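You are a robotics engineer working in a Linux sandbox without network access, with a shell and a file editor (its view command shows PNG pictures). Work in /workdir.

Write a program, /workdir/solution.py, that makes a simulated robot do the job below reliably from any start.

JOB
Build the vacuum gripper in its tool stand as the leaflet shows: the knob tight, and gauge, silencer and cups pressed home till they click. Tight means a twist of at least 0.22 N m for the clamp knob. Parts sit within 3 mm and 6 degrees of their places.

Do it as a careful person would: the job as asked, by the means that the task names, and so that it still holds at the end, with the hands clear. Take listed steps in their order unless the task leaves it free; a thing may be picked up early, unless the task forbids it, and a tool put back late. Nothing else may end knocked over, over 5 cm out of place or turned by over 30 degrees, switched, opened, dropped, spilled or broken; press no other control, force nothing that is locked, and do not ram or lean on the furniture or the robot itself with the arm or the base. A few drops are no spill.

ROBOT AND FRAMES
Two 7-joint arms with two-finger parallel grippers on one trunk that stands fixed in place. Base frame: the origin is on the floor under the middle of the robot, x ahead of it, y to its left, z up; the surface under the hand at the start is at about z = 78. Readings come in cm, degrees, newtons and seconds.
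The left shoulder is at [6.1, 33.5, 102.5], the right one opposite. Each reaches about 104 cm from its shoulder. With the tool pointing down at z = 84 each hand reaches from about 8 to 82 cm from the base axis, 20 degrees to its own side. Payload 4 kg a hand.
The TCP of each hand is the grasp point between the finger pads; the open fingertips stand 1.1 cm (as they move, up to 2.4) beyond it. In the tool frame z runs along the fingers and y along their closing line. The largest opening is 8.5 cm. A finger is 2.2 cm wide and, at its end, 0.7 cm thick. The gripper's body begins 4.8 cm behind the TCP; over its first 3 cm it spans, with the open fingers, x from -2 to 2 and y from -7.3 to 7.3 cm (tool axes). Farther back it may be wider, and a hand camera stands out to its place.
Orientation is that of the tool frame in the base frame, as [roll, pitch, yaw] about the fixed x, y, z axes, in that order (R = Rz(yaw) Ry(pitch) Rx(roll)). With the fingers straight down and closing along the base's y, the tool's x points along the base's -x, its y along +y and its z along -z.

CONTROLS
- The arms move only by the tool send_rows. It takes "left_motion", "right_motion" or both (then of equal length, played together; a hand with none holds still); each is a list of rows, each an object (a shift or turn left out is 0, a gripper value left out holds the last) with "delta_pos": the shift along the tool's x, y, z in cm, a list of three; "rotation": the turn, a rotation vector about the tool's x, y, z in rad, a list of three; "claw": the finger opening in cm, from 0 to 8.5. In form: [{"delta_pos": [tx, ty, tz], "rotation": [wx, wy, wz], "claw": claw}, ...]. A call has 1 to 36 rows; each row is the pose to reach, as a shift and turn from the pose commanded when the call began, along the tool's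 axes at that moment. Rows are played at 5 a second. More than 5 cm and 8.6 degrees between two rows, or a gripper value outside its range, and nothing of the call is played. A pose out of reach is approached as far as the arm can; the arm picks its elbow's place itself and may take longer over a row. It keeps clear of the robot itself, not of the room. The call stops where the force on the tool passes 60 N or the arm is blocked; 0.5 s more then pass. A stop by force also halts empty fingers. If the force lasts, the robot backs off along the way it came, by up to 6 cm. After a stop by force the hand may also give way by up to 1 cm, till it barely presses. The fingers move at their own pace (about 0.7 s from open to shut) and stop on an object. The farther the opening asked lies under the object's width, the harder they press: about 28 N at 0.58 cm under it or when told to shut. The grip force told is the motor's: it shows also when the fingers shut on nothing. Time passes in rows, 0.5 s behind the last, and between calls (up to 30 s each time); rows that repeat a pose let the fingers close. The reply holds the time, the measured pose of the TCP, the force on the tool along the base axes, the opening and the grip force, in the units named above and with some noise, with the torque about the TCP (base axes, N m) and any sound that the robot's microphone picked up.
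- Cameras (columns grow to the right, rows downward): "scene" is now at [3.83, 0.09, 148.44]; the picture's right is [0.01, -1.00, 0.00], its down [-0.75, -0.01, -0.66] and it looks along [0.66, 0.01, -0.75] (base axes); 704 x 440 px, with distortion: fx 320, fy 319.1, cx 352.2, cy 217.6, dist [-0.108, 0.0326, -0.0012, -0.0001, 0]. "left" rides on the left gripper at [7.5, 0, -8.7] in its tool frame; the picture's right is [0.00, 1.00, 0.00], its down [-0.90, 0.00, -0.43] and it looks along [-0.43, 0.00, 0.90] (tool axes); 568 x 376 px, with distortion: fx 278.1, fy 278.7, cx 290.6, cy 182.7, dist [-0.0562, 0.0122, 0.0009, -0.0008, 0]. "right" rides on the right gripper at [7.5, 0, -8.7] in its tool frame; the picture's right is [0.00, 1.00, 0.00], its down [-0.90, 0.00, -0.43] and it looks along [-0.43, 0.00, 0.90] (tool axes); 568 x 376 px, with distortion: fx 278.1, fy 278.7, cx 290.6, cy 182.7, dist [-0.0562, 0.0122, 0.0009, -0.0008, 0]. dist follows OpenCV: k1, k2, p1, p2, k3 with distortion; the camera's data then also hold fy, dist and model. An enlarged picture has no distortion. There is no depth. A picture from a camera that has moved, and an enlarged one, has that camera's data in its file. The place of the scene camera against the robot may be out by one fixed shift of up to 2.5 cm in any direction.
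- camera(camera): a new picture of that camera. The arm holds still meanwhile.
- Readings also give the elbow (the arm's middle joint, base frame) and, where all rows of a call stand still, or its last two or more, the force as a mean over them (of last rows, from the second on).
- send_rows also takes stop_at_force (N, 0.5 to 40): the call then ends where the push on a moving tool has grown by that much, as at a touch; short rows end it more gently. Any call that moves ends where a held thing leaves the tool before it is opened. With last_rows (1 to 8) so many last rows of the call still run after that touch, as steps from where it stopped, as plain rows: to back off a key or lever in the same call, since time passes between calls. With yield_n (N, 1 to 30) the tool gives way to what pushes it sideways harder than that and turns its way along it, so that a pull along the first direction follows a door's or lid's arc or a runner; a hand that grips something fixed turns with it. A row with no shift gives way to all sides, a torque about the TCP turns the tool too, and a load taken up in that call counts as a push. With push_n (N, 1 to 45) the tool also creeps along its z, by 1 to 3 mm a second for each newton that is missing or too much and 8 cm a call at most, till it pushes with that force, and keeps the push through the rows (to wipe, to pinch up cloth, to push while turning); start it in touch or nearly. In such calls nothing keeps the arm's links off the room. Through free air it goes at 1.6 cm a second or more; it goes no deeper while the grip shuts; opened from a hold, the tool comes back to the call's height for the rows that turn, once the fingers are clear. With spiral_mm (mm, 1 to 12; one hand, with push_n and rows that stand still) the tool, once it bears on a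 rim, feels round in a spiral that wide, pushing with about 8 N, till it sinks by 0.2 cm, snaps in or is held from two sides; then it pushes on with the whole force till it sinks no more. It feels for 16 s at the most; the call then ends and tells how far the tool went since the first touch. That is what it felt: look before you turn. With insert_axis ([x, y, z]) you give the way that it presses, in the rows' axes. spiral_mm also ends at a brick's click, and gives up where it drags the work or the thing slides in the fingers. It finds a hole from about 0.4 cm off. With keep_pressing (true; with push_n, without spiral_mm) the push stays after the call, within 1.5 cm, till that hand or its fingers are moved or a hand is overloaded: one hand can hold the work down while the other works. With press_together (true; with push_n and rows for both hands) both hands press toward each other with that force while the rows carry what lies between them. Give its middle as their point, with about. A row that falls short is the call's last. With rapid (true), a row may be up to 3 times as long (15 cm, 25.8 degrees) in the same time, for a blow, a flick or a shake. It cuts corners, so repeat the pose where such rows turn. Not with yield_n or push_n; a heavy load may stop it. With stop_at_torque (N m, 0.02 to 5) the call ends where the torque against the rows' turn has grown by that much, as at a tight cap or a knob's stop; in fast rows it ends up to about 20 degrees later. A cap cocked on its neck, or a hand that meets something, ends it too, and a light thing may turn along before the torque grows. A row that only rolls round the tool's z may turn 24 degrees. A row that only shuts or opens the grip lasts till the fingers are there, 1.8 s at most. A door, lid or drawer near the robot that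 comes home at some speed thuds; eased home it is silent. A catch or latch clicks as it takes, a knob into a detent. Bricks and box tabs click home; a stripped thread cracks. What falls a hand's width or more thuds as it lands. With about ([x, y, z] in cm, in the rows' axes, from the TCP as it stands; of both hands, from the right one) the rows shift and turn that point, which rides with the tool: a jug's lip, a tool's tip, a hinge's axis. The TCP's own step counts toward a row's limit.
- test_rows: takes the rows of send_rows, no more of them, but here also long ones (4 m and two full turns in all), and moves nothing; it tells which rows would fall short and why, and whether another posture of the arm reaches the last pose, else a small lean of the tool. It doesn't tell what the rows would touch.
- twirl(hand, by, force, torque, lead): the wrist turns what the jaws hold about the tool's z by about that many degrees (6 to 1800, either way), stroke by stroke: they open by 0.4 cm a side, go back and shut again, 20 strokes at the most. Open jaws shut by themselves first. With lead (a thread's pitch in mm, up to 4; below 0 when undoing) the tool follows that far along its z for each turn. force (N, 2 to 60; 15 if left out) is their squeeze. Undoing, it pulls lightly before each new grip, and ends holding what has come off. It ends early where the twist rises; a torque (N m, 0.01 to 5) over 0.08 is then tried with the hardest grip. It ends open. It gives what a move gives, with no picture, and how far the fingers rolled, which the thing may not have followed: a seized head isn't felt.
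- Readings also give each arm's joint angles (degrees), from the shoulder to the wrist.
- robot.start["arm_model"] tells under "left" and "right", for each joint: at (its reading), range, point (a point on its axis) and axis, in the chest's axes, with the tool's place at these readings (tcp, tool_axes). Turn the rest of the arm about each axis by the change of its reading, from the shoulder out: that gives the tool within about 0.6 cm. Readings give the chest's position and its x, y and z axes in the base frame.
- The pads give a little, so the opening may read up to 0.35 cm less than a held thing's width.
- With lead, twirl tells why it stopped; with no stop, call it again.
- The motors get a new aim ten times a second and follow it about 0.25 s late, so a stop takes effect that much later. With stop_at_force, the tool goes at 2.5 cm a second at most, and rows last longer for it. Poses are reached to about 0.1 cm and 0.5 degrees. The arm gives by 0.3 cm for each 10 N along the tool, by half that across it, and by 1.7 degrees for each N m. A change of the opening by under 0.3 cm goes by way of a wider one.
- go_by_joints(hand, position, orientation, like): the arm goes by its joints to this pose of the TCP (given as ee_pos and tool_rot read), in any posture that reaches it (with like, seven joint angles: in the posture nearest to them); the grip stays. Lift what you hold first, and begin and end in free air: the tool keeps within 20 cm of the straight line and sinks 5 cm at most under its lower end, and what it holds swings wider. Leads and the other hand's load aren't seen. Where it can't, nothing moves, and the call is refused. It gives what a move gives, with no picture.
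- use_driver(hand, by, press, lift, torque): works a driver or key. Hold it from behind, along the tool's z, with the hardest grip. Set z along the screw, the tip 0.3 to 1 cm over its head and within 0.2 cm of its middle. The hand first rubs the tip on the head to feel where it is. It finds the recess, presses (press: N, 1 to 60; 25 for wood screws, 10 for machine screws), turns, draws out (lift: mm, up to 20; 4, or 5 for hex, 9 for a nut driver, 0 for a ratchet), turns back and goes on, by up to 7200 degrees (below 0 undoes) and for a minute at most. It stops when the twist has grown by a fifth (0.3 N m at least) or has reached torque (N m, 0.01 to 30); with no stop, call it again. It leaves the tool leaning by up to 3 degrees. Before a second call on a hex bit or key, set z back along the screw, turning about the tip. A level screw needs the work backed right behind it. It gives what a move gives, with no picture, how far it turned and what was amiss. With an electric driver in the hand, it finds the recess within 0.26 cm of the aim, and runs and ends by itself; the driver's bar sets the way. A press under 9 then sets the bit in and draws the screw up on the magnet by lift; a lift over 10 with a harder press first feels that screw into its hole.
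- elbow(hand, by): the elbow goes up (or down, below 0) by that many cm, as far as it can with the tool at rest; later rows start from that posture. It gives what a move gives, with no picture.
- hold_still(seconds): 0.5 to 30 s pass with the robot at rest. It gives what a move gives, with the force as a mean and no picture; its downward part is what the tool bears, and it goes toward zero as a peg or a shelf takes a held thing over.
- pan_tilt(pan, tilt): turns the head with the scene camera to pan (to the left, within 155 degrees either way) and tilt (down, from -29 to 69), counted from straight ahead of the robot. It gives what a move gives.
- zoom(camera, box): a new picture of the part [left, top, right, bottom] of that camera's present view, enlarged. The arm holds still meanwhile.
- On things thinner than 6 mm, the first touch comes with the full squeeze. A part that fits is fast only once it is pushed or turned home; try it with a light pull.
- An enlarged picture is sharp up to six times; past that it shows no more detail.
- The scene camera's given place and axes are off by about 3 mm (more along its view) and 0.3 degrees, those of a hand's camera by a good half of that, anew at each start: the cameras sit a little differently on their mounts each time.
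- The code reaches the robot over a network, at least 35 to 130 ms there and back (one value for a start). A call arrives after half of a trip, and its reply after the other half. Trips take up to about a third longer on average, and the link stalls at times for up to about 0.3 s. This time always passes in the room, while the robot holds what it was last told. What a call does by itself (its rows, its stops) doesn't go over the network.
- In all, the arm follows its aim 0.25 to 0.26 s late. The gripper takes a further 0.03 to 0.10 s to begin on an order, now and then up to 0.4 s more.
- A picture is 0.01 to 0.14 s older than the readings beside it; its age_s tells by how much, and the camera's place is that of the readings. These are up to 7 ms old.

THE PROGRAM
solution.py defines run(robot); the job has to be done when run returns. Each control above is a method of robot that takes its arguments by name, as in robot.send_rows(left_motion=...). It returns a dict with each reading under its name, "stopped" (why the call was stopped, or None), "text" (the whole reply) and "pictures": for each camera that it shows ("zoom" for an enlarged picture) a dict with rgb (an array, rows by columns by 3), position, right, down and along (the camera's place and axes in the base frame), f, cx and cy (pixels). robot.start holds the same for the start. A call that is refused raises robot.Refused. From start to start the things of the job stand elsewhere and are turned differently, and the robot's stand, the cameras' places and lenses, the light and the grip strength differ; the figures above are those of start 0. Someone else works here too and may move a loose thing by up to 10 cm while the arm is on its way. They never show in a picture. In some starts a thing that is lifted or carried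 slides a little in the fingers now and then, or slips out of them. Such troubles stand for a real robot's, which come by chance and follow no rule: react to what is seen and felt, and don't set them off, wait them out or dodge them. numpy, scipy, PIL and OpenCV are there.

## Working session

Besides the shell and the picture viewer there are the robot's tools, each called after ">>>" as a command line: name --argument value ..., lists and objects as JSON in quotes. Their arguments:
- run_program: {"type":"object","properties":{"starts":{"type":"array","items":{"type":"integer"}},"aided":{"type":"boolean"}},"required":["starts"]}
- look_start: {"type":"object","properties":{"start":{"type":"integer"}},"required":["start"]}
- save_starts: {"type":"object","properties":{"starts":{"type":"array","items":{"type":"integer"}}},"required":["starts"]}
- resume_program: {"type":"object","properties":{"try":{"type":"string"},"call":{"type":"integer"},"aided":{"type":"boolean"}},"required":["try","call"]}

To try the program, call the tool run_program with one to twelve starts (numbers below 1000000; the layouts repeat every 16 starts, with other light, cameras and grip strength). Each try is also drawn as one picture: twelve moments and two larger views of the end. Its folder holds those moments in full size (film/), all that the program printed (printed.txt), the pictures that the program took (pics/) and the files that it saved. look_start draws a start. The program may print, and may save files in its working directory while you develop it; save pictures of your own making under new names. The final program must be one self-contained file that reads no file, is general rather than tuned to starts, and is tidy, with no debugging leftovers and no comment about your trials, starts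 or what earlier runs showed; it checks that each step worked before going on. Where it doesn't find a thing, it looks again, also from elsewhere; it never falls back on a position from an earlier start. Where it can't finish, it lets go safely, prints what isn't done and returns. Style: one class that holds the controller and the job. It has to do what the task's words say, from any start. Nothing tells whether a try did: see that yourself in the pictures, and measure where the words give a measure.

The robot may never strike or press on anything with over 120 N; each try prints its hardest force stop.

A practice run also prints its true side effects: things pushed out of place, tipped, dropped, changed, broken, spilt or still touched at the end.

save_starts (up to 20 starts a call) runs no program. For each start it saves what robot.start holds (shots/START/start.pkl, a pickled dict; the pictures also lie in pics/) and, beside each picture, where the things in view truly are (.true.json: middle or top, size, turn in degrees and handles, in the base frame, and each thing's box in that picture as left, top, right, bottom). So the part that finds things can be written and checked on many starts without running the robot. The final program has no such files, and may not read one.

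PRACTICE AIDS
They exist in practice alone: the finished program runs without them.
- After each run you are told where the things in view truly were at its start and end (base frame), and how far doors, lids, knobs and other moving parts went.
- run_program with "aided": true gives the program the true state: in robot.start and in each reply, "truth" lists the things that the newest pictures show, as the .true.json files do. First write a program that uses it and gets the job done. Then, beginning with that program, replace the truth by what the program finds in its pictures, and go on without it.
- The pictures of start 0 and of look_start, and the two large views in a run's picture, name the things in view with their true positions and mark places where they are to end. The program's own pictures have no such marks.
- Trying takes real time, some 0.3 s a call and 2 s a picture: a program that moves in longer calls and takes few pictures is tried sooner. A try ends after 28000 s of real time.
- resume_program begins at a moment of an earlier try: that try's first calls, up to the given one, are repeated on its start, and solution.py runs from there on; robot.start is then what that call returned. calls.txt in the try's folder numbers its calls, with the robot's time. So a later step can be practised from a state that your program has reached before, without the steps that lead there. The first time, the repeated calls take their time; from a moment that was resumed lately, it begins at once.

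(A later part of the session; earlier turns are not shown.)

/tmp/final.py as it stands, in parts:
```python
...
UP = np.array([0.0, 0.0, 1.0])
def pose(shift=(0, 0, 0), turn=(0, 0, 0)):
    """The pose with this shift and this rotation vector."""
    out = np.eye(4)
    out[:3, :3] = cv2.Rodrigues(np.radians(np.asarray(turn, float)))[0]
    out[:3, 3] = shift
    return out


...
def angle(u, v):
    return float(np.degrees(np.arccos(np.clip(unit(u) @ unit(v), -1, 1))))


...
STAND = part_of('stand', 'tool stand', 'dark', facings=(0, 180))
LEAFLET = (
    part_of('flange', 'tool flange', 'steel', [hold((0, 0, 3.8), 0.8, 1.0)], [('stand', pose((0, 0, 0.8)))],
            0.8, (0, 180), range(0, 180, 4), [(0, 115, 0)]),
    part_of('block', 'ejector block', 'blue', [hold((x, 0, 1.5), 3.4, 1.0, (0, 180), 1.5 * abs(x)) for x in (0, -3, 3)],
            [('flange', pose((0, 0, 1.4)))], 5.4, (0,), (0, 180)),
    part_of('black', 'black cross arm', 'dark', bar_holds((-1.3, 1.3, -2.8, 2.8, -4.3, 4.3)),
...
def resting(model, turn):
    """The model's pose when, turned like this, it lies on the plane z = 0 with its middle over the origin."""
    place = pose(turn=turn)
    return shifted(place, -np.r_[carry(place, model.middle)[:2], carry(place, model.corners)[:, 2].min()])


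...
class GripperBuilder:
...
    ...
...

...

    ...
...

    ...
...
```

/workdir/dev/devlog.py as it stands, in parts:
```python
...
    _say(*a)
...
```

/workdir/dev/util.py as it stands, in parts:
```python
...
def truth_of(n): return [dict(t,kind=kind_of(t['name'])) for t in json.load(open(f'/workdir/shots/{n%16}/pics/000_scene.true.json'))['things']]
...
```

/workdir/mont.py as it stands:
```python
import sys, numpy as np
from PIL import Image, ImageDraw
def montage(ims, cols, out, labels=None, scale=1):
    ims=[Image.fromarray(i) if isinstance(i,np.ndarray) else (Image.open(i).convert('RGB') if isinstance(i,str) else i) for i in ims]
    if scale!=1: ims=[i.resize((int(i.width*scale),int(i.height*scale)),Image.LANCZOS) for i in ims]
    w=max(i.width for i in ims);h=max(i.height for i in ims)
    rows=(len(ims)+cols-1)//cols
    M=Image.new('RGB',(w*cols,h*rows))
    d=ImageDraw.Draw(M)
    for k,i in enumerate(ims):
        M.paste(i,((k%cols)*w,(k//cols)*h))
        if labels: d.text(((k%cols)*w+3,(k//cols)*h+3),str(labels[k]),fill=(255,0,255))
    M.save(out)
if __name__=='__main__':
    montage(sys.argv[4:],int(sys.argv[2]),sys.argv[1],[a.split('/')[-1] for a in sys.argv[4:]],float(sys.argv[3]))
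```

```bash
            [('block', pose((0, 0, 2.4), (0, 0, 45)))], 3.0, (0, 180)),
    part_of('orange', 'orange cross arm', 'orange', bar_holds((-2.8, 2.8, -4.3, 4.3)),
            [('black', spin(90))], 3.0, (0, 180)),
    part_of('knob', 'clamp knob', 'red', [hold((0, 0, 1.2), 3.4, 0.6)], [('flange', pose((0, 0, 5.2)))],
            1.6, tips=[(0, 90, 0), (0, 180, 0)]),
    part_of('gauge', 'vacuum gauge', 'white', [hold((0, 0, 3.3), 3.2, 0.7)], [('block', pose((-5.6, 0, 1.4)))],
            1.0, facings=range(0, 360, 5), tips=[(0, 65, 0), (0, 180, 0)], clicks=True),
    part_of('silencer', 'silencer', 'brass', [hold((0, 0, 2.9), 1.75, 1.0)], [('block', pose((5.6, 0, 1.4)))],
            1.0, tips=[(0, 90, 0)], clicks=True),
    part_of('sleeve', 'spacer sleeve', 'brass', [hold((0, 0, 1.0), 1.8, 0.6)], on_nipples(1.4),
            2.8, tips=[(0, 90, 0)]),
    part_of('cup', 'suction cup', 'green', [hold((0, 0, 2.4), 3.3, 1.3)], on_nipples(3.2),
            1.0, tips=[(0, 76, 0), (0, 180, 0)], clicks=True),
)
THREAD_PITCH, THREAD_TRAVEL, TIGHT = 0.125, 0.8, 0.34


E
python3 - <<'E'
s=open('/workdir/dev/p5_arm.py').read()
a=s.index('class Trouble')
head=s[:a].replace("pose(at, lean) @ pose(turn=(0, 0, yaw)) @ DOWN","pose(at, lean) @ spin(yaw) @ DOWN")
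head=head.replace("def between(a, b, step=4.5, spin=0):","def between(a, b, step=4.5, laps=0):").replace("spin adds so many whole turns of the wrist","laps adds so many whole turns of the wrist").replace("360 * spin","360 * laps")
head=head.replace("LONGEST_SPAN = 72.7\n","LONGEST_SPAN = 72.7\nPLAY = 0.9\n")
head+='''def strain(hand, tools, rise):
    """How awkward these tool poses are for the arm; infinite unless it can also lift the tool by rise."""
    arm = posture(hand, tools)
    lean = np.degrees(np.arccos(np.clip(-tools[..., 2, 2], -1, 1)))
    cost = (0.1 * lean + 0.004 * lean ** 2 + 0.7 * ramp(arm.span - 69) + 0.08 * ramp(np.abs(arm.roll) - 120)
            + 0.2 * ramp(np.abs(arm.bend - 62) - 32) + 0.5 * ramp(-SIDE[hand.name] * tools[..., 1, 3] - 14))
    span = np.linalg.norm(tools[..., :3, 3] + rise * UP - WRIST * tools[..., :3, 2] - hand.shoulder, axis=-1)
    possible = (span < LONGEST_SPAN) & (np.abs(arm.roll) < 158) & (np.abs(arm.bend - 64) < 48) & (lean < 56)
    return np.where(possible, cost, np.inf)


def lowest(tools, width):
    """The height of the lowest fingertip corner at these tool poses."""
    tips = corners((-1.12, 1.12), (-width / 2 - 1.2, width / 2 + 1.2), (fingertip(width),))
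    return (tools[..., 2, :3] @ tips.T).min(-1) + tools[..., 2, 3]


def grasps(thing):
    """All the ways to take the thing where it lies: the tool's pose, the thing's pose in the tool once the
    fingers are shut, the hold and a cost. On flat faces the fingers may come down a little askew."""
    found, support = [], carry(thing.pose, thing.model.corners)[:, 2].min()
    tilt = tilt_of(thing.pose)
    downhill = np.degrees(np.arctan2(thing.pose[2, 1], thing.pose[2, 0])) if tilt > 20 else 0
    for way in thing.part.holds:
        is_round = way.spins is ANY_TURN
        for pitch in range(-175, 180, 5):
            if abs(abs(pitch) - tilt) > 56:
                continue
            own = pose(way.at, (0, pitch, 0)) @ DOWN @ pose((0, 0, way.depth - fingertip(way.width)))
            own = shifted(own, ramp(0.2 - lowest(own, way.width)) * (abs(pitch) < 60) * UP)
            for turn in way.spins:
                about = pose(way.at) @ spin(turn + downhill * is_round) @ inverse(pose(way.at))
                for roll in (0, -5, 5, -10, 10) if way.final and not is_round else (0,):
                    askew = pose(way.at) @ pose(turn=(roll, 0, 0)) @ inverse(pose(way.at))
                    tool = thing.pose @ askew @ about @ own
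                    tool = shifted(tool, ramp(support + 0.2 - lowest(tool, way.width)) * UP)
                    grip = inverse(tool) @ thing.pose @ askew
                    found.append(Bag(thing=thing, hold=way, tool=tool, grip=grip, cost=way.cost + 0.7 * abs(roll)))
    return found


'''
open('/workdir/dev/p5_arm.py','w').write(head)
E
cat > p6_class.py <<'E'
# ------------------------------------------------------------------------------------- the job

STATIONS = ((46, 30), (72, 30), (72, 0), (46, 0), (46, -30), (72, -30))


class GripperBuilder:
    """Drives the two arms through the job. A step that does not work out raises RuntimeError."""

    def __init__(self, robot):
        self.robot = robot
        self.state = robot.start
        self.hands = []
        for name in SIDE:
            shoulder = np.add(self.state['chest position'], self.state['arm_model'][name]['point'][1])
            hand = Bag(name=name, shoulder=shoulder, mount=MOUNT, balance=None, parked=False, samples=1,
                       width=8.5, load=None)
            hand.aim = self.tool(hand)
            self.hands.append(hand)
        self.floor = 78.0
        self.things = []
        self.built = {}
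        self.seats = [Bag(part=part, host=host, offset=offset, thing=None)
                      for part in LEAFLET for host, offset in part.seats]
        self.clutter = np.zeros((0, 3))
        self.stations = []
        self.failed_poses = []
        self.trail = []
        self.heard = ''

    # ---- readings and moves

    def ask(self, control, **arguments):
        try:
            reply = getattr(self.robot, control)(**arguments)
        except self.robot.Refused as refusal:
            raise RuntimeError(f'{control} was refused: {refusal}') from None
        self.heard += str(reply.get('heard', ''))
        if 'left_ee_pos' in reply:
            self.state = reply
        return reply

    def reading(self, hand, name):
        return np.array(self.state[f'{hand.name}_{name}'], float)

    def tool(self, hand):
        turn = Rotation.from_euler('xyz', self.reading(hand, 'tool_rot'), degrees=True)
        return pose(self.reading(hand, 'ee_pos'), turn.as_rotvec(degrees=True))

    def resync(self, hand):
        """Estimates the commanded pose from the measured one and from how far the arm gives."""
        tool = self.tool(hand)
        force = self.reading(hand, 'contact_force') @ tool[:3, :3]
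        give = -force * [0.015, 0.015, 0.038] if np.linalg.norm(force) > 3 else np.zeros(3)
        hand.aim, hand.samples = tool @ pose(give), 0

    def play(self, hand, poses, width=None, **options):
        """Sends the poses as rows. Gives the reason if the call was stopped."""
        poses, stopped = list(poses), None
        while poses and not stopped:
            rows = [row(hand.aim, p) for p in poses[:36]]
            count = next((i for i, r in enumerate(rows) if np.linalg.norm(r['rotation']) > 2.9), len(rows))
            if width is not None:
                hand.width = rows[0]['claw'] = float(np.clip(width, 0, 8.5))
            stopped = self.ask('send_rows', **{f'{hand.name}_motion': rows[:count]}, **options)['stopped']
            hand.aim, poses = poses[count - 1], poses[count:]
            error = inverse(hand.aim) @ self.tool(hand)
            astray = np.linalg.norm(error[:3, 3]) > 0.5 or np.linalg.norm(turn_of(error)) > 1.5
            if stopped or astray or 'push_n' in options:
                self.resync(hand)
            elif np.linalg.norm(self.reading(hand, 'contact_force')) < 3:
                hand.samples = min(hand.samples + 1, 6)
                hand.aim = hand.aim @ pose(error[:3, 3] / hand.samples, turn_of(error) / hand.samples)
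            if hand.load and not hand.width and self.reading(hand, 'width') < hand.load.hold.width / 2:
                thing, hand.load = hand.load.thing, None
                self.forget(thing)
                self.trail.append(self.tool(hand)[:2, 3])
                raise RuntimeError(f'the {thing.part.name} slipped out of the fingers')
        return stopped

    def move(self, hand, goal, step=4.5, width=None, **options):
        return self.play(hand, between(hand.aim, goal, step) + [goal], width, **options)

    def set_fingers(self, hand, width):
        self.play(hand, [hand.aim], width)

    def can_follow(self, hand, poses):
        """Asks the robot whether the arm can pass through these poses."""
        picks = np.unique(np.linspace(0, len(poses) - 1, min(len(poses), 30)).round().astype(int))
        reply = self.ask('test_rows', **{f'{hand.name}_motion': [row(hand.aim, poses[i]) for i in picks]})
        return 'fall short' not in reply['text']

    def go_by_joints(self, hand, goal):
        """Brings the arm through free air to the goal, in its plain posture with the elbow up."""
        arm = posture(hand, goal)
        azimuth = np.degrees(np.arctan2(-arm.normal[0], arm.normal[1]))
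        self.ask('go_by_joints', hand=hand.name, position=goal[:3, 3].tolist(),
                 orientation=Rotation.from_matrix(goal[:3, :3]).as_euler('xyz', degrees=True).tolist(),
                 like=[float(a) for a in (-SIDE[hand.name] * azimuth, 20, 0, 80, 0, arm.bend, arm.roll)])
        self.resync(hand)

    # ---- travel

    def obstacles(self, left_out=None):
        """Points on everything that stands on the table."""
        return np.vstack([self.clutter] + [carry(t.pose, t.model.skin) for t in self.things if t is not left_out])

    def room(self, hand, tool, width, points, limit):
        """How far the hand and its load are from the points and from things of usual height, up to the limit."""
        bodies = [(hand_model(round(width, 1)), tool)]
        if hand.load:
            bodies.append((hand.load.thing.model, tool @ hand.load.grip))
        return min(min(gap(model, place, points, limit), carry(place, model.corners)[:, 2].min() - self.floor - 3.6)
                   for model, place in bodies)

    def route(self, hand, goal, height, pull):
        """Up to the height, back by pull, across with the turn that keeps the last joint in its range,
        and down to the goal. Gives the rising, the level and the sinking poses."""
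        tops = [shifted(p, (0, 0, height - p[2, 3])) for p in (hand.aim, goal)]
        a, d = [within_reach(hand, p) for p in tops]
        b, c = [within_reach(hand, shifted(p, (-np.clip(p[0, 3] - 45, 0, pull), 0, 0))) for p in tops]
        rolls = np.r_[self.reading(hand, 'joint angles')[6], posture(hand, [b] + between(b, c) + [goal]).roll]
        laps = SIDE[hand.name] * round(np.unwrap(rolls, period=360)[-1] / 360)
        across = [within_reach(hand, p) for p in between(b, c, 4.2, laps)]
        level = [p for u, v in zip([b] + across, across) for p in between(u, v, 4.9)]
        return between(hand.aim, a, 3), between(a, b) + level + between(c, d), between(d, goal, 3)

    def travel(self, hand, goal, width=None):
        """Goes to the goal, with the other hand out of the way."""
        for other in self.hands:
            if other is not hand:
                self.park(other)
        hand.parked = False
        self.follow(hand, goal, width)

    def follow(self, hand, goal, width):
        """Goes to the goal by the lowest way that leaves room all round."""
        if abs((self.reading(hand, 'elbow') - hand.shoulder) @ posture(hand, hand.aim).normal) > 7:
            self.ask('elbow', hand=hand.name, by=25)
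        points, ways, wanted = self.obstacles(hand.load and hand.load.thing), [], 1.4
        opening = max(float(self.reading(hand, 'width')), width or 0)
        for rise, pull in ((0, 0), (2, 0), (4, 0), (7, 0), (4, 14), (8, 14), (12, 0), (12, 20), (18, 25)):
            up, level, down = self.route(hand, goal, max(hand.aim[2, 3], goal[2, 3]) + rise, pull)
            probes = [p for a, b in zip(up[-1:] + level, level) for p in between(a, b, 2.3)]
            room = min(self.room(hand, p, opening, points, wanted) for p in probes)
            ways.append((room - 0.03 * len(ways), up + level + down + [goal]))
            if room >= wanted:
                break
        poses = max(ways, key=lambda way: way[0])[1]
        if not self.can_follow(hand, poses):
            self.failed_poses.append(goal)
            raise RuntimeError(f'the {hand.name} arm cannot reach {goal[:3, 3].round()}')
        if self.play(hand, poses, width) or np.linalg.norm(self.tool(hand)[:3, 3] - goal[:3, 3]) > 0.6:
            self.failed_poses.append(goal)
            raise RuntimeError(f'the {hand.name} hand did not arrive at {goal[:3, 3].round()}')

    def park(self, hand):
        """Takes the hand to its own side, out of the other one's way."""
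        if not hand.parked:
            side = SIDE[hand.name]
            yaw = side * np.clip(205 - self.reading(hand, 'joint angles')[6], 70, 340)
            self.follow(hand, hand_pose((38, 47 * side, self.floor + 23), yaw), None)
            hand.parked = True

    # ---- looking

    def look(self, hand, at=None, radius=None):
        """An enlarged picture by the hand's camera: of a ball around a point, or of all above the fingers."""
        camera = self.robot.start['pictures'][hand.name]
        size, tool = np.array(camera['rgb'].shape[1::-1]), self.tool(hand)
        middle, half = size * [0.5, 0.4], size * 0.4
        if at is not None:
            local = carry(inverse(tool @ hand.mount), at)
            half = size / 2 * np.clip(2 * camera['f'] * radius / local[2] / size[1], 1 / 6, 1)
            middle = np.clip([camera['cx'], camera['cy']] + camera['f'] * local[:2] / local[2], half, size - half)
        reply = self.ask('zoom', camera=hand.name, box=np.r_[middle - half, middle + half].tolist())
        view = view_of(reply['pictures']['zoom'])
        if hand.balance is None:
            table = np.median(view.image[:view.size[1] // 2].reshape(-1, 3), 0)
            hand.balance = np.float32(TABLE_COLOUR * table[1] / table)
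        tool[:3, :3] = view.pose[:3, :3] @ MOUNT[:3, :3].T
        view.tool, view.pose, view.balance = tool, tool @ hand.mount, hand.balance
        view.blockers = [(hand_model(round(float(self.reading(hand, 'width')), 1), False), tool)]
        return view

    def blockers(self, thing):
        """The other things near enough to hide some of this one."""
        return [(t.model, t.pose) for t in self.things if t is not thing
                and np.linalg.norm(t.pose[:3, 3] - thing.pose[:3, 3]) < t.model.radius + thing.model.radius + 5]

    def scan(self, hand, x, y, turn=0):
        """Three pictures of the table around a point, from high up, and the relief that they show."""
        side = SIDE[hand.name]
        azimuth = np.degrees(np.arctan2(y - hand.shoulder[1], x - hand.shoulder[0]))
        station, views = pose((x, y, self.floor), (0, 0, side * (ramp(side * azimuth + 20) + turn))), []
        for at in ((-16, 5 * side, 33), (-16, -5 * side, 33), (-11, 0, 33)):
            goal = within_reach(hand, station @ hand_pose(at, 0, (0, -12, 0)))
            self.move(hand, goal) if views else self.travel(hand, goal, 8.5)
            views.insert(0, self.look(hand))
            views[0].free = free_pixels(views[0])
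        points = carry(inverse(views[0].pose), relief(views[0], views[1:], self.floor))
        self.stations.append(Bag(hand=hand, at=np.array([x, y]), views=views, points=points))
        return self.stations[-1]

    def digest(self, station, parts, least=0.95):
        """Brings the map of the things and of the clutter up to date with a scan."""
        def in_core(points):
            return np.linalg.norm(points[..., :2] - station.at, axis=-1) < 14

        def overlap(a, b):
            inner = carry(a.pose, a.model.middle + 0.7 * (a.model.skin - a.model.middle))
            return np.mean(distance(b.model, carry(inverse(b.pose), inner)) < 0) > 0.15

        for view in station.views:
            view.pose = view.tool @ station.hand.mount
        points = carry(station.views[0].pose, station.points)
        points = points[points[:, 2] > self.floor + 0.7]
        stale = in_core(self.clutter) & (self.clutter[:, 2] < self.floor + 7)
        self.clutter = np.vstack([self.clutter[~stale], points])
        points = points[(np.abs(points[:, :2] - station.at).max(1) < 22) & (points[:, 2] < self.floor + 7)]
        found = [t for t in self.things if t.seat or not in_core(t.pose[:3, 3])
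                 or agreement(t.model, t.pose, station.views, self.blockers(t), 0.1) > 0.45]
        if len(points):
            chart = chart_of(station.views, points, self.floor)
            found += [thing for part in parts for thing in sightings(chart, part, least)]
        self.things = []
        for thing in sorted(found, key=lambda t: -t.score):
            if thing.seat or not any(overlap(thing, t) or overlap(t, thing) for t in self.things):
                self.things.append(thing)
                self.unclutter(thing)

    def unclutter(self, thing):
        near = np.linalg.norm(self.clutter - carry(thing.pose, thing.model.middle), axis=1) < thing.model.radius + 1
        near[near] = distance(thing.model, carry(inverse(thing.pose), self.clutter[near])) < 0.4
        self.clutter = self.clutter[~near]

    def forget(self, thing):
        self.things = [t for t in self.things if t is not thing]

    def nearer_hand(self, at):
        """The hand for a job at this point; one that is already out is preferred."""
        return min(self.hands, key=lambda h: np.linalg.norm(h.shoulder[:2] - at[:2]) + 8 * h.parked)

    def survey(self):
        """Looks the table over, finds the stand, gauges the cameras on it, and maps the parts."""
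        for hand in self.hands:
            self.go_by_joints(hand, hand_pose((38, 47 * SIDE[hand.name], self.floor + 26), 70 * SIDE[hand.name]))
            hand.parked = True
        for turn in (0, 50):
            for x, y in STATIONS:
                self.digest(self.scan(self.hands[y < 0], x, y, turn), [STAND], 0.8)
            if any(self.calibrate(stand) for stand in self.things[:3]):
                break
        else:
            raise RuntimeError('the tool stand was not found')
        self.things, self.clutter = [self.built['stand']], np.zeros((0, 3))
        for station in self.stations:
            self.digest(station, LEAFLET)

    def calibrate(self, stand):
        """Measures the stand and each camera's mount by views from all round, and the stand's height by touch.
        Tells whether it is the stand."""
        hands = sorted(self.hands, key=lambda h: np.linalg.norm(h.shoulder - stand.pose[:3, 3]))
        for hand in hands:
            views = self.views_round(hand, stand)
            if hand is hands[0]:
                stand.pose, hand.mount = fit_mount(stand.model, upright(stand.pose, self.floor), views, 1.0)
                stand.pose, match = locate(STAND, stand.pose, views, [])
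                if match < 0.65:
                    hand.mount = MOUNT
                    return False
                self.feel_floor(hand, stand)
            stand.pose, hand.mount = fit_mount(stand.model, upright(stand.pose, self.floor), views, 0.002)
        stand.seat, stand.score, self.built['stand'] = True, np.inf, stand
        return True

    def views_round(self, hand, stand):
        top, points, views = carry(stand.pose, (0, 0, 1.6)), self.obstacles(), []
        azimuth = np.degrees(np.arctan2(*(top - hand.shoulder)[1::-1]))
        for turn, pitch, away in ((30, -15, 28), (70, 0, 19), (160, 0, 19), (250, 0, 19), (250, 15, 30)):
            tool = hand_pose((0, 0, 0), azimuth + SIDE[hand.name] * turn) @ pose(turn=(0, pitch, 0))
            goals = [within_reach(hand, shifted(tool, top - carry(tool @ MOUNT, (0, 0, away + more))), top)
                     for more in (0, 4, 8, 12)]
            self.travel(hand, max(goals, key=lambda goal: self.room(hand, goal, 8.5, points, 2.5)))
            views.append(self.look(hand, top, 8.5))
        return views

    def feel_floor(self, hand, stand):
        spot = min(carry(stand.pose, [(-5.5, 0.5, 1.6), (5.5, 0.5, 1.6)]), key=lambda p: np.linalg.norm(p - hand.shoulder))
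        tool = within_reach(hand, shifted(hand_pose(spot + 10 * UP, hand_terms(hand.aim)[3]), 0), spot)
        self.travel(hand, tool, 0)
        tips = corners((-1.12, 1.12), (-0.7, 0.7), (fingertip(0),))
        drop = carry(tool, tips)[:, 2].min() - spot[2]
        if self.move(hand, shifted(tool, -(drop + 0.8) * UP), 0.4, stop_at_force=4):
            self.move(hand, shifted(hand.aim, -0.15 * UP))
            felt = carry(self.tool(hand), tips)[:, 2].min() - 1.6
        else:
            felt = np.inf
        self.floor = felt if abs(felt - stand.pose[2, 3]) < 0.5 else stand.pose[2, 3]
        self.move(hand, tool)

    def search(self, part):
        """Looks the table over again, from other sides and farther out, till such a part is found."""
        rounds = [(x, y, 50, 0.9) for x, y in STATIONS]
        rounds += [(x, y, 110, 0.75) for x in (34, 56, 76) for y in (44, 15, -15, -44)]
        for x, y, turn, least in rounds:
            if not self.loose(part):
                self.digest(self.scan(self.hands[y < 0], x, y, turn), self.wanted(), least)
        if not self.loose(part):
            raise LookupError(f'no {part.name} was found')

    def measure(self, hand, thing):
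        """Measures the thing, and the seats that it is close to, in two close views. Tells whether it is there."""
        at, radius = carry(thing.pose, thing.model.middle), max(thing.model.radius + 1.2, 3.8)
        views, points = [self.look(hand, at, radius)], self.obstacles()
        sides = [within_reach(hand, hand.aim @ pose((0, side, -1)), at) for side in (-5, 5)]
        self.move(hand, max(sides, key=lambda tool: self.room(hand, tool, hand.width, points, 2.5)))
        views.append(self.look(hand, at, radius))
        blockers = self.blockers(thing)
        place, match = locate(thing.part, thing.pose, views, blockers)
        if match < 0.55 or colour_share(thing.model, place, views, thing.model.coats, blockers) < 0.3:
            return False
        thing.pose = place
        self.unclutter(thing)
        for seat in self.open_seats(thing.part):
            if np.linalg.norm(self.seat_pose(seat)[:2, 3] - place[:2, 3]) < 1:
                self.measure_host(seat, views)
        return True

    def measure_host(self, seat, views):
        host = self.built[seat.host]
        place, match = fit(host.model, host.pose, views, (0.1, 0.1, 0.002, 0.01, 0.01, 1), self.blockers(host), 0.25)
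        if match > 0.5:
            host.pose = upright(place, host.pose[2, 3])

    def measure_grip(self, hand, view):
        """Measures how the held part sits in the fingers. It can only have slid along the pads."""
        load = hand.load
        model, held = load.thing.model, view.tool @ load.grip
        fits = [fit(model, held, [view], slack, (), reach, view.tool) for slack, reach in (
            ((0.05, 0.03, 0.03, 0.2, 3 if model.radius > 4 else 0.02, 3), 0.2),
            ((0.5, 0.03, 0.8, 0.2, 0.02, 3), 0.7), ((0.5, 0.03, 0.8, 0.2, 15, 3), 0.7))]
        place, match = fits[np.argmax([match - 0.06 * i for i, (_, match) in enumerate(fits)])]
        if match < 0.45:
            raise RuntimeError(f'the {load.thing.part.name} does not sit in the fingers as it should')
        load.thing.pose, load.grip = place, inverse(view.tool) @ place

    # ---- planning

    def open_seats(self, part):
        return [seat for seat in self.seats if seat.part is part and not seat.thing and seat.host in self.built]

    def seat_pose(self, seat):
        return self.built[seat.host].pose @ seat.offset

    def wanted(self):
        return [part for part in LEAFLET if any(seat.part is part and not seat.thing for seat in self.seats)]

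    def loose(self, part):
        return [thing for thing in self.things if thing.part is part and not thing.seat]

    def seat_goals(self, part):
        """The poses at which the part may go in. The gauge is to face as in the leaflet if it can."""
        return [Bag(seat=seat, turn=spin(turn), pose=self.seat_pose(seat) @ spin(turn), rise=part.entry + 1.5,
                    cost=9 * (part.kind == 'gauge' and turn != 0))
                for seat in self.open_seats(part) for turn in part.turns]

    def table_goals(self, thing):
        """The poses at which the thing may be set down on bare table, to be taken anew."""
        model, points = thing.model, self.obstacles(thing)
        rests = [(0, 0, 0)] if tilt_of(thing.pose) < 112 else [(0, 0, 0), (0, 90, 0)]
        spots = []
        for x in (33, 37, 42, 48):
            for y in range(-24, 25, 4):
                foot = np.vstack([circle(r, self.floor, (x, y)) for r in np.arange(0, min(model.radius, 3) + 0.8, 0.3)])
                free = np.linalg.norm(points[:, :2] - (x, y), axis=1).min() - model.radius
                spots.append((ramp(4 - free) * 3 + 20 * self.roughness(foot) + 0.1 * abs(y), x, y))
        return [Bag(seat=None, pose=pose((x, y, self.floor), (0, 0, turn)) @ resting(model, rest), rise=3,
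                    cost=14 + cost + rest[1] / 6)
                for cost, x, y in sorted(spots)[:4] for rest in rests for turn in range(0, 360, 20)]

    def roughness(self, points):
        """From 0, where the scans show plain table at these points, to 1."""
        shares = [1.0]
        for view in [station.views[0] for station in self.stations]:
            if in_sight(view, points, []).all():
                colours = sample(view.image, project(view, points)[None])[0] * view.balance
                odd = np.abs(np.log((colours + 5) / (np.median(colours[:, 1]) * TABLE_COLOUR + 5))).max(1) > 0.22
                shares.append(min(10 * odd.mean(), 1))
        return min(shares)

    def crowding(self, tools, width, place, thing, points):
        """The cost of how near the open hand comes to things, at the tool poses, with the thing at this place."""
        model, base = hand_model(round(width + PLAY, 1)), carry(place, thing.model.corners)[:, 2].min()
        points = points[points[:, 2] > base + 0.1]
        low, tall = points[points[:, 2] < self.floor + 12], points[points[:, 2] >= self.floor + 12]
        room = min(min(gap(model, tool, low, 1.2), gap(model, tool, tall, 2.7) - 1.5) for tool in tools)
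        room = min(room, gap(model, tools[0], carry(place, thing.model.skin), 1) * 3,
                   3 * (carry(tools[0], model.corners)[:, 2].min() - base + 0.4))
        return 5 * ramp(1.2 - room) ** 2 + 40 * ramp(0.3 - room) + 10 * (room < 0.1)

    def distrust(self, tools):
        """The cost of tool poses that are like one which has failed before."""
        cost = np.zeros(tools.shape[:-2])
        for failed in self.failed_poses:
            change = inverse(failed) @ tools
            cost += 12 * ((np.linalg.norm(change[..., :2, 3], axis=-1) < 3) & (change[..., 0, 0] > 0.93))
        return cost

    def best_plan(self, hand, takes, goals, bound=np.inf):
        """The cheapest pair of a grasp of one thing and a goal for this hand, if it costs less than the bound."""
        thing = takes[0].thing
        costs = np.array([take.cost for take in takes])
        if not hand.load:
            tools = np.array([take.tool for take in takes])
            turn = np.abs(posture(hand, tools).roll - self.reading(hand, 'joint angles')[6])
            costs = costs + strain(hand, tools, 1.5) + self.distrust(tools) + 3 * hand.parked + 0.005 * turn
        takes, costs = [take for take, cost in zip(takes, costs) if cost < bound], costs[costs < bound]
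        if not takes:
            return None
        puts = np.array([goal.pose for goal in goals]) @ inverse(np.array([take.grip for take in takes]))[:, None]
        costs = costs[:, None] + strain(hand, puts, goals[0].rise) + self.distrust(puts) + [g.cost for g in goals]
        if goals[0].seat:
            costs[[not take.hold.final or (thing.part.kind == 'knob' and take.grip[2, 2] > -0.998)
                   for take in takes]] = np.inf
        points, at_take, at_put, best = self.obstacles(thing), {}, {}, None
        for i, j in zip(*np.unravel_index(np.argsort(costs, axis=None), costs.shape)):
            if costs[i, j] >= bound - 0.3:
                break
            take, goal, put, key = takes[i], goals[j], puts[i, j], puts[i, j].round(1).tobytes()
            if i not in at_take:
                at_take[i] = 0 if hand.load else self.crowding(
                    [take.tool, take.tool @ pose((0, 0, -4))], take.hold.width, thing.pose, thing, points)
            if costs[i, j] + at_take[i] < bound:
                if key not in at_put:
                    at_put[key] = self.crowding([put, put @ pose((0, 0, -4))], take.hold.width, goal.pose, thing, points)
                if costs[i, j] + at_take[i] + at_put[key] < bound:
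                    bound = costs[i, j] + at_take[i] + at_put[key]
                    best = Bag(hand=hand, take=take, goal=goal, cost=bound)
        return best

    def plan(self, things, hands):
        """The best way to bring one of the things to a seat, or else to a place where it is easier to take."""
        best = Bag(cost=120, hand=None)
        offers = [(thing, [hands[0].load] if hands[0].load else grasps(thing)) for thing in things]
        for direct in (True, False):
            for thing, takes in offers:
                if direct or best.cost > 20:
                    goals = self.seat_goals(thing.part) if direct else self.table_goals(thing)
                    for goal in goals:
                        goal.cost += 20 * ramp(1.2 - thing.score) + (0 if direct else 6 + 15 * thing.moves)
                    for hand in hands:
                        best = self.best_plan(hand, takes, goals, best.cost) or best
        if not best.hand:
            raise RuntimeError(f'no way was found to move the {things[0].part.name}')
        return best

    # ---- handling

    def hover(self, hand, take):
        self.travel(hand, within_reach(hand, take.tool @ pose((0, 0, -7)), take.tool[:3, 3]), take.hold.width + PLAY)

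    def pick(self, hand, take):
        """Takes the thing and lifts it a little."""
        name, width = take.thing.part.name, take.hold.width
        self.hover(hand, take)
        above = hand.aim
        blocked = self.move(hand, take.tool, 0.6, stop_at_force=5)
        blocked = blocked and np.linalg.norm(self.tool(hand)[:3, 3] - take.tool[:3, 3]) > 0.3
        if not blocked:
            miss = inverse(self.tool(hand)) @ take.tool
            self.set_fingers(hand, 0)
            if -0.45 < self.reading(hand, 'width') - width < 0.25:
                take.grip = pose(miss[:3, 3] * [1, 0, 1], turn_of(miss) * [0, 1, 0]) @ take.grip
                hand.load = take
                self.move(hand, shifted(take.tool, 1.5 * UP), 0.5, stop_at_force=12)
                return
            self.set_fingers(hand, width + PLAY)
        self.failed_poses.append(take.tool)
        self.move(hand, above, 2)
        raise RuntimeError(f'the hand was stopped above the {name}' if blocked else f'the {name} was not gripped')

    def release(self, hand):
        """Opens the fingers and draws them back."""
        load, hand.load = hand.load, None
        load.thing.pose = self.tool(hand) @ load.grip
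        self.set_fingers(hand, max(load.hold.width + PLAY, float(self.reading(hand, 'width'))))
        back = [within_reach(hand, hand.aim @ pose((0, 0, -d)), load.thing.pose[:3, 3]) for d in (3, 7)]
        self.play(hand, between(hand.aim, back[0], 1) + between(*back, 2) + back[1:])

    def bring(self, hand, goal):
        """Carries the load over its goal and measures both again. Gives the goal, which is chosen anew if
        the load has slid in the fingers."""
        load = hand.load
        for _ in range(3):
            self.trail.append(goal.pose[:2, 3])
            self.travel(hand, shifted(goal.pose @ inverse(load.grip), goal.rise * UP))
            before, middle = load.grip, carry(self.tool(hand) @ load.grip, load.thing.model.middle)
            view = self.look(hand, middle - goal.rise / 2 * UP, max(load.thing.model.radius + 1, 5))
            self.measure_grip(hand, view)
            if goal.seat:
                self.measure_host(goal.seat, [view])
                goal.pose = self.seat_pose(goal.seat) @ goal.turn
            slide = before @ inverse(load.grip)
            if np.linalg.norm(slide[:3, 3]) < 0.6 and np.linalg.norm(turn_of(slide)) < 4:
                return goal
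            goal = self.plan([load.thing], [hand]).goal
        raise RuntimeError(f'the {load.thing.part.name} keeps sliding in the fingers')

    def set_down(self, hand, goal):
        thing = hand.load.thing
        self.move(hand, shifted(goal.pose @ inverse(hand.load.grip), -1.0 * UP), 0.3, stop_at_force=4)
        self.release(hand)
        thing.moves += 1

    def insert(self, hand, goal):
        """Lets the load down into its seat, feeling for the way if it meets a rim. Tells whether it is home."""
        def home():
            if part.clicks:
                return 'snap' in self.heard and height() < 0.4
            return height() < 0.3 + THREAD_TRAVEL * (part.kind == 'knob')

        def height():
            return self.tool(hand)[2, 3] - seated[2, 3]

        part, seated = hand.load.thing.part, goal.pose @ inverse(hand.load.grip)
        down = (-UP @ seated[:3, :3]).tolist()
        self.move(hand, shifted(seated, (part.entry + 0.4) * UP), 1.0, stop_at_force=8)
        self.heard = ''
        self.move(hand, shifted(seated, -0.6 * UP), 0.3, stop_at_force=8)
        for feel in ({}, {'spiral_mm': 3}):
            if not home():
                self.play(hand, [hand.aim] * 4, push_n=9, insert_axis=down, **feel)
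            if not home():
                self.move(hand, shifted(self.tool(hand), -(height() + 0.6) * UP), 0.3, stop_at_force=8)
        return home()

    def tighten(self, hand, seat):
        """Turns the knob down its stud till the twist rises."""
        load = hand.load
        hand.load = None
        try:
            for _ in range(6):
                reply = self.ask('twirl', hand=hand.name, by=800, force=15, torque=TIGHT, lead=10 * THREAD_PITCH)
                self.resync(hand)
                if 'torque' in (reply['stopped'] or ''):
                    return True
                tool = hand_pose(self.seat_pose(seat)[:3, 3], hand_terms(hand.aim)[3])
                self.move(hand, shifted(tool, load.grip[2, 3] * UP), 0.5, stop_at_force=8)
            return False
        finally:
            hand.load = load
            load.grip = inverse(self.tool(hand)) @ self.seat_pose(seat)

    def claim(self, thing):
        """Counts the thing as built in if it sits in an open seat, and is fast there if it has to be."""
        part = thing.part
        for seat in self.open_seats(part) if thing.fast or not (part.clicks or part.kind == 'knob') else ():
            place = self.seat_pose(seat)
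            error = inverse(place) @ thing.pose
            turn = 0 if part.turns is ANY_TURN else min((wrap(heading(error) - t) for t in part.turns), key=abs)
            if np.abs(error[:3, 3]).max() < 0.25 and tilt_of(error) < 4.5 and abs(turn) < 5:
                thing.pose = place @ pose((*error[:2, 3], 0), (0, 0, turn))
                thing.seat, thing.score, seat.thing, self.built[part.kind] = seat, np.inf, thing, thing
                print(f'The {part.name} is in its place.')
                return True
        return False

    def install(self, part):
        """Brings one part of this kind to a seat, or a step nearer to that."""
        if not self.loose(part):
            self.search(part)
        plan = self.plan(self.loose(part), self.hands)
        thing = plan.take.thing
        self.trail = [thing.pose[:2, 3]]
        self.hover(plan.hand, plan.take)
        if not self.measure(plan.hand, thing):
            self.forget(thing)
            raise RuntimeError(f'the {part.name} is not where it was seen')
        if self.claim(thing):
            return
        plan = self.plan([thing], self.hands)
        hand, goal = plan.hand, plan.goal
        self.pick(hand, plan.take)
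        for _ in range(3):
            goal = self.bring(hand, goal)
            if not goal.seat:
                self.set_down(hand, goal)
                return
            if self.insert(hand, goal):
                break
            self.move(hand, shifted(self.tool(hand), goal.rise * UP), 0.5, stop_at_force=12)
        else:
            raise RuntimeError(f'the {part.name} does not go in')
        thing.fast = part.kind != 'knob' or self.tighten(hand, goal.seat)
        self.release(hand)
        thing.pose = goal.pose
        if not (self.measure(hand, thing) and self.claim(thing)):
            thing.fast = False
            raise RuntimeError(f'the {part.name} is not seen in its place')

    def let_go(self):
        """Sets down on bare table whatever a hand still holds."""
        for hand in self.hands:
            if hand.load:
                plan = self.best_plan(hand, [hand.load], self.table_goals(hand.load.thing))
                if plan:
                    self.travel(hand, shifted(plan.goal.pose @ inverse(hand.load.grip), 4 * UP))
                    self.trail.append(plan.goal.pose[:2, 3])
                self.move(hand, shifted(hand.aim, (self.floor - hand.aim[2, 3]) * UP), 0.4, stop_at_force=4)
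                self.release(hand)

    def recover(self, part):
        """Frees the hands and looks again at the places where the last step has been."""
        self.let_go()
        seen = []
        for at in self.trail[::-1] + [np.mean(self.trail, 0)]:
            missing = len(self.loose(part)) < len(self.open_seats(part))
            if not seen or (missing and np.linalg.norm(np.array(seen) - at, axis=1).min() > 8):
                self.digest(self.scan(self.nearer_hand(at), *at), self.wanted())
                seen.append(at)

    def build(self):
        self.survey()
        for part in LEAFLET:
            trouble = None
            for _ in range(len(part.seats) + 8):
                try:
                    if trouble:
                        self.recover(part)
                    trouble = None
                    if self.open_seats(part):
                        self.install(part)
                except RuntimeError as error:
                    trouble = error
                    print(f'Trouble: {error}.')
            if self.open_seats(part):
                raise RuntimeError(f'the {part.name} could not be put in')

    def run(self):
        try:
            self.build()
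        except (RuntimeError, LookupError) as error:
            print(f'Stopping: {error}.')
        for step in (self.let_go, lambda: self.park(self.hands[0]), lambda: self.park(self.hands[1])):
            try:
                step()
            except RuntimeError as error:
                print(f'Trouble: {error}.')
        missing = [seat.part.name for seat in self.seats if not seat.thing]
        print(f'Not done: {", ".join(missing)}.' if missing else 'The vacuum gripper is built.')


def run(robot):
    GripperBuilder(robot).run()
E
cat > devlog.py <<'E'


# ================= DEV ONLY =================
import pickle, time
np.set_printoptions(suppress=True, precision=2, linewidth=200)
_LOG = []; _S = Bag(n=0, b=None, lines=[], t0=time.time())
def _say(*a):
    _S.lines.append(f"[{_S.n} {_S.b.state['clock']:.0f}s] " + ' '.join(str(x) for x in a))
def _fmt(p): return f"{p[:3,3].round(2)} y{heading(p):.1f} t{tilt_of(p):.1f}"
def _tf(p): t = hand_terms(p); return f"{t[:3].round(1)} y{t[3]:.0f} lean{t[4:6].round(0)}"
class _Spy:
    def __init__(s, r): s.r = r; s.start = r.start; s.Refused = r.Refused
    def __getattr__(s, k):
        def f(**a):
            _S.n += 1
            try: out = getattr(s.r, k)(**a)
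            except s.r.Refused as e:
                _LOG.append((k, a, str(e))); raise
            o = dict(out); o['pictures'] = {c: {q: v for q, v in p.items() if q != 'rgb'} for c, p in out.get('pictures', {}).items()}
            _LOG.append((k, a, o))
            if k == 'test_rows' and 'fall short' in out['text']: _say('SHORT', out['text'][:300])
            if out.get('heard'): _say('heard', out['heard'])
            if k in ('twirl', 'elbow') or 'push_n' in a or (out.get('stopped') and 'as much as was asked' not in out['stopped']):
                _say(k, {q: v for q, v in a.items() if 'motion' not in q and q != 'insert_axis'}, '->', (out.get('stopped') or '')[:90], {q: v for q, v in out.items() if q in ('fingers rolled', 'strokes') or 'since' in q})
            return out
        return f
def _wrap(name, after=None, before=None):
    old = getattr(GripperBuilder, name)
    def new(self, *a, **k):
        pre = before(self, *a, **k) if before else None
        t = time.process_time(); out = old(self, *a, **k); _S.dt = time.process_time() - t
        if after: after(self, out, pre, *a, **k)
        return out
    setattr(GripperBuilder, name, new)
_wrap('calibrate', lambda s, o, p, st: _say('calib', o, _fmt(st.pose), [(h.mount[:3, 3].round(2), turn_of(inverse(MOUNT) @ h.mount).round(2)) for h in s.hands], 'floor', round(s.floor, 3)))
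def _things(s): return '; '.join(f"{t.part.kind} {carry(t.pose, t.model.middle)[:2].round(0)} t{tilt_of(t.pose):.0f} {t.score:.2f}" for t in s.things if not t.seat)
_wrap('survey', lambda s, o, p: _say('survey', len(s.clutter), _things(s)))
_wrap('recover', lambda s, o, p, part: _say('recovered', _things(s)))
_wrap('plan', lambda s, o, p, *a: _say(f"plan {o.take.thing.part.kind} {o.hand.name} c{o.cost:.1f} hold{o.take.hold.at} take {_tf(o.take.tool)} -> {'seat' if o.goal.seat else 'TABLE'} {_tf(o.goal.pose @ inverse(o.take.grip))} ({_S.dt:.1f}s)"))
_loc = locate
def locate(part, place, views, blockers):
    p, m = _loc(part, place, views, blockers)
    _say(f"  locate {part.kind} {_fmt(p)} moved {(p[:3,3]-place[:3,3]).round(2)} m{m:.2f} c{colour_share(part.model, p, views, part.model.coats, blockers):.2f}"); return p, m
_fit = fit
def fit(*a, **k):
    o = _fit(*a, **k); _S.fits = getattr(_S, 'fits', [])[-2:] + [o[1]]; return o
def _d(a, b): d = inverse(a) @ b; return f"{d[:3,3].round(2)} {turn_of(d).round(1)}"
_wrap('measure_grip', lambda s, o, p, h, v: _say('  grip', (carry(h.load.grip, h.load.hold.at) - carry(p, h.load.hold.at)).round(2), turn_of(h.load.grip @ inverse(p)).round(1), np.round(_S.fits, 2), 'w', s.reading(h, 'width'), s.reading(h, 'gripper_force')), lambda s, h, v: h.load.grip)
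_wrap('measure_host', lambda s, o, p, seat, v: _say('  host', seat.host, _d(p, s.built[seat.host].pose), round(_S.fits[-1], 2)), lambda s, seat, v: s.built[seat.host].pose)
_wrap('insert', lambda s, o, p, h, g: _say('  insert', o, 'err', ((s.tool(h) @ h.load.grip)[:3, 3] - g.pose[:3, 3]).round(2), 'F', s.reading(h, 'contact_force'), 'calls', _S.n - p), lambda s, h, g: _S.n)
def _claim(s, t):
    for seat in s.open_seats(t.part):
        if np.linalg.norm(s.seat_pose(seat)[:2, 3] - t.pose[:2, 3]) < 1: _say('  seat error', _fmt(inverse(s.seat_pose(seat)) @ t.pose))
_wrap('claim', None, _claim)
_print = print
def print(*a):
    _say(*a)
    if not str(a[0]).endswith('its place.') or 'Trouble' in a[0]: _print(f'[{_S.n}]', *a)
def run(robot):
    _S.b = GripperBuilder(_Spy(robot))
    try: _S.b.run()
    finally:
        if not hasattr(robot, 'replay'):
            pickle.dump((robot.start, _LOG), open('log.pkl', 'wb')); open('dev.txt', 'w').write('\n'.join(_S.lines) + '\n')
            _print('real', round(time.time() - _S.t0), 'cpu', round(time.process_time()))
E
cat > mk.sh <<'E'
#!/bin/bash
# mk.sh [final] : build solution.py
cd /workdir/dev
cat p0_head.py p1_shapes.py p2_parts.py p2b_table.py p3_fit.py p4_stereo.py p4b_find.py p5_arm.py p6_class.py > /tmp/final.py
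if [ "$1" = final ]; then cp /tmp/final.py ../solution.py; else cat /tmp/final.py devlog.py $1 > ../solution.py; fi
python3 -c "exec(open('/workdir/solution.py').read())" && wc -l ../solution.py
E
chmod +x mk.sh; cat > stop_after_survey.py <<'E'
def _b(self): self.survey()
GripperBuilder.build=_b
E
./mk.sh stop_after_survey.py; python3 -m pyflakes /tmp/final.py 2>&1 | head
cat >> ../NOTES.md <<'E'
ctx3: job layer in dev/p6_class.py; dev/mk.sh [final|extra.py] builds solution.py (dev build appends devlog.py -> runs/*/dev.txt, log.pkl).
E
```

```text
1495 ../solution.py
python3.13: No module named pyflakes
```

```bash
cd /workdir/dev; cat > t11.py <<'E'
import os; os.environ['OMP_NUM_THREADS']='1'
from util import *
import time
g={}; exec(compile(open('/tmp/final.py').read(),'final','exec'),g); globals().update(g)
np.set_printoptions(suppress=True,precision=1)
def one(n):
    st=pickle.load(open(f'/workdir/shots/{n}/start.pkl','rb'))
    b=GripperBuilder(Bag(start=st)); b.roughness=lambda p:0
    P={p.kind:p for p in (STAND,)+LEAFLET}
    for t in truth_of(n):
        p=P[t['kind']]; r=resting(p.model,(0,t['tilt'],0))
        q=pose((*t['centre'][:2],max(t['foot_top_z'][0],78)),(0,0,t['yaw']))@r
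        b.things.append(Bag(part=p,model=p.model,pose=q,score=1.5,seat=None,fast=False,moves=0))
    b.built['stand']=b.things[0]; b.things[0].seat=True
    for h in b.hands: h.parked=True
    out=[]; t0=time.time(); worst=0
    for p in LEAFLET:
        while b.open_seats(p):
            t=time.time()
            try: o=b.plan(b.loose(p),b.hands)
            except RuntimeError as e: out.append('FAIL '+p.kind); return n,out
            worst=max(worst,time.time()-t)
            for h in b.hands: h.parked=h is not o.hand
            th=o.take.thing; lean=lambda T: round(angle(T[:3,2],-UP))
            out.append(f"{p.kind[:3]}{o.hand.name[0].upper()}{o.cost:.0f}/{lean(o.take.tool)}"+('' if o.goal.seat else '*'))
            th.pose=o.goal.pose
            if o.goal.seat: th.fast=True; th.pose=b.seat_pose(o.goal.seat); th.seat=o.goal.seat; o.goal.seat.thing=th; b.built[p.kind]=th
            else: th.moves+=1
    return n,out+[f'{time.time()-t0:.0f}s {worst:.1f}']
if __name__=='__main__':
    from multiprocessing import Pool
    with Pool(2) as p:
        for n,o in p.imap(one,range(16)): print(n,*o,flush=True)
E
python3 t11.py
```

```text
0 flaL8/10 bloL2/5 blaL3/0 oraL5/0 knoR28/10* knoR1/0 gauR6/5 silR3/0 sleR1/0 sleR1/0 sleR3/5 sleR5/10 cupR0/0 cupR0/0 cupR2/3 cupR5/10 7s 1.3
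1 flaL3/0 bloL0/0 blaL2/0 oraL4/0 knoL0/0 gauR8/0 silR4/0 sleR0/0 sleR1/0 sleR1/0 sleR2/5 cupR0/0 cupR0/0 cupR0/0 cupR1/4 7s 1.7
2 flaL3/0 bloL0/0 blaL9/7 oraL4/0 knoL0/0 gauL8/0 silL13/20 sleL1/0 sleR3/0 sleR5/10 sleL7/5 cupL0/0 cupL1/9 cupL5/10 cupR12/20 4s 0.6
3 flaL10/15 bloL1/0 blaL1/0 oraL4/0 knoL1/0 gauR8/5 silR3/0 sleR0/0 sleR1/0 sleR1/0 sleR3/10 cupR0/0 cupR0/0 cupR1/0 cupR4/10 5s 0.9
4 flaL10/15 bloL2/5 blaL5/5 oraL4/0 knoR4/0 gauR4/0 silR6/10 sleR0/0 sleR1/0 sleR3/5 sleR5/10 cupR0/0 cupR0/0 cupR3/10 cupR7/15 6s 1.3
5 flaL3/0 bloL0/0 blaL7/5 oraL4/0 knoR6/0 gauR4/0 silR3/0 sleR0/0 sleR1/0 sleR1/0 sleR2/5 cupR0/0 cupR0/0 cupR2/5 cupR4/10 10s 1.7
6 flaL3/0 bloL0/0 blaL4/0 oraL6/5 knoL23/5* knoL0/0 gauR12/10 silR3/0 sleR0/0 sleR1/0 sleR2/5 sleR5/10 cupR0/0 cupR0/0 cupR3/5 cupR6/15 6s 1.2
7 flaL7/10 bloL1/0 blaL1/0 oraL4/0 knoL1/0 gauR8/5 silR9/10 sleR0/0 sleR1/0 sleR2/5 sleR5/10 cupR0/0 cupR0/0 cupR1/0 cupR4/10 5s 1.2
8 flaL3/0 bloL0/0 blaL1/0 oraL4/0 knoL24/11* knoL0/0 gauR7/0 silR4/0 sleR0/0 sleR0/0 sleR1/0 sleR2/5 cupR0/0 cupR0/0 cupR1/0 cupR4/10 6s 1.1
9 flaL8/9 bloL0/0 blaL1/0 oraL4/0 knoR32/20* knoL4/0 gauR20/10 silL32/46 sleL1/0 sleL1/0 sleL10/15 sleR10/15 cupR2/5 cupL4/0 cupR11/20 cupR14/30 8s 1.4
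10 flaL4/0 bloL1/0 blaL1/0 oraL4/0 knoL1/0 gauR10/10 silR10/15 sleR1/0 sleR3/5 sleR6/15 sleR10/20 cupR1/0 cupL3/0 cupR10/15 cupR11/25 5s 0.9
11 flaL3/0 bloL0/0 blaL2/0 oraL4/0 knoL27/15* knoL0/0 gauR8/0 silR4/0 sleR0/0 sleR0/0 sleR1/0 sleR3/5 cupR0/0 cupR0/0 cupR0/0 cupR3/10 7s 1.3
12 flaL3/0 bloL0/0 blaL10/11 oraL4/0 knoL0/0 gauR11/5 silR13/20 sleR2/0 sleL4/0 sleL7/15 sleR9/15 cupR1/5 cupR6/15 cupR6/15 cupR14/25 8s 1.0
13 flaL5/5 bloL0/0 blaL2/0 oraL4/0 knoL0/0 gauR32/35 silR3/0 sleR0/0 sleR1/0 sleR2/5 sleL6/5 cupR3/0 cupR1/0 cupR2/5 cupR8/15 11s 2.3
14 flaL3/0 bloL0/0 blaL1/0 oraL4/0 knoL0/0 gauR7/0 silL6/0 sleL1/0 sleL1/0 sleL1/0 sleR4/0 cupR0/0 cupR0/0 cupR5/10 cupR6/10 8s 1.2
15 flaL3/0 bloL0/0 blaL2/0 oraL5/0 knoL3/0 gauR7/0 silR3/0 sleR0/0 sleR1/0 sleR1/0 sleR3/5 cupR0/0 cupR0/0 cupR0/0 cupR3/3 7s 1.5
```

```bash
cd /workdir/dev; ./mk.sh
```

```text
1493 ../solution.py
```

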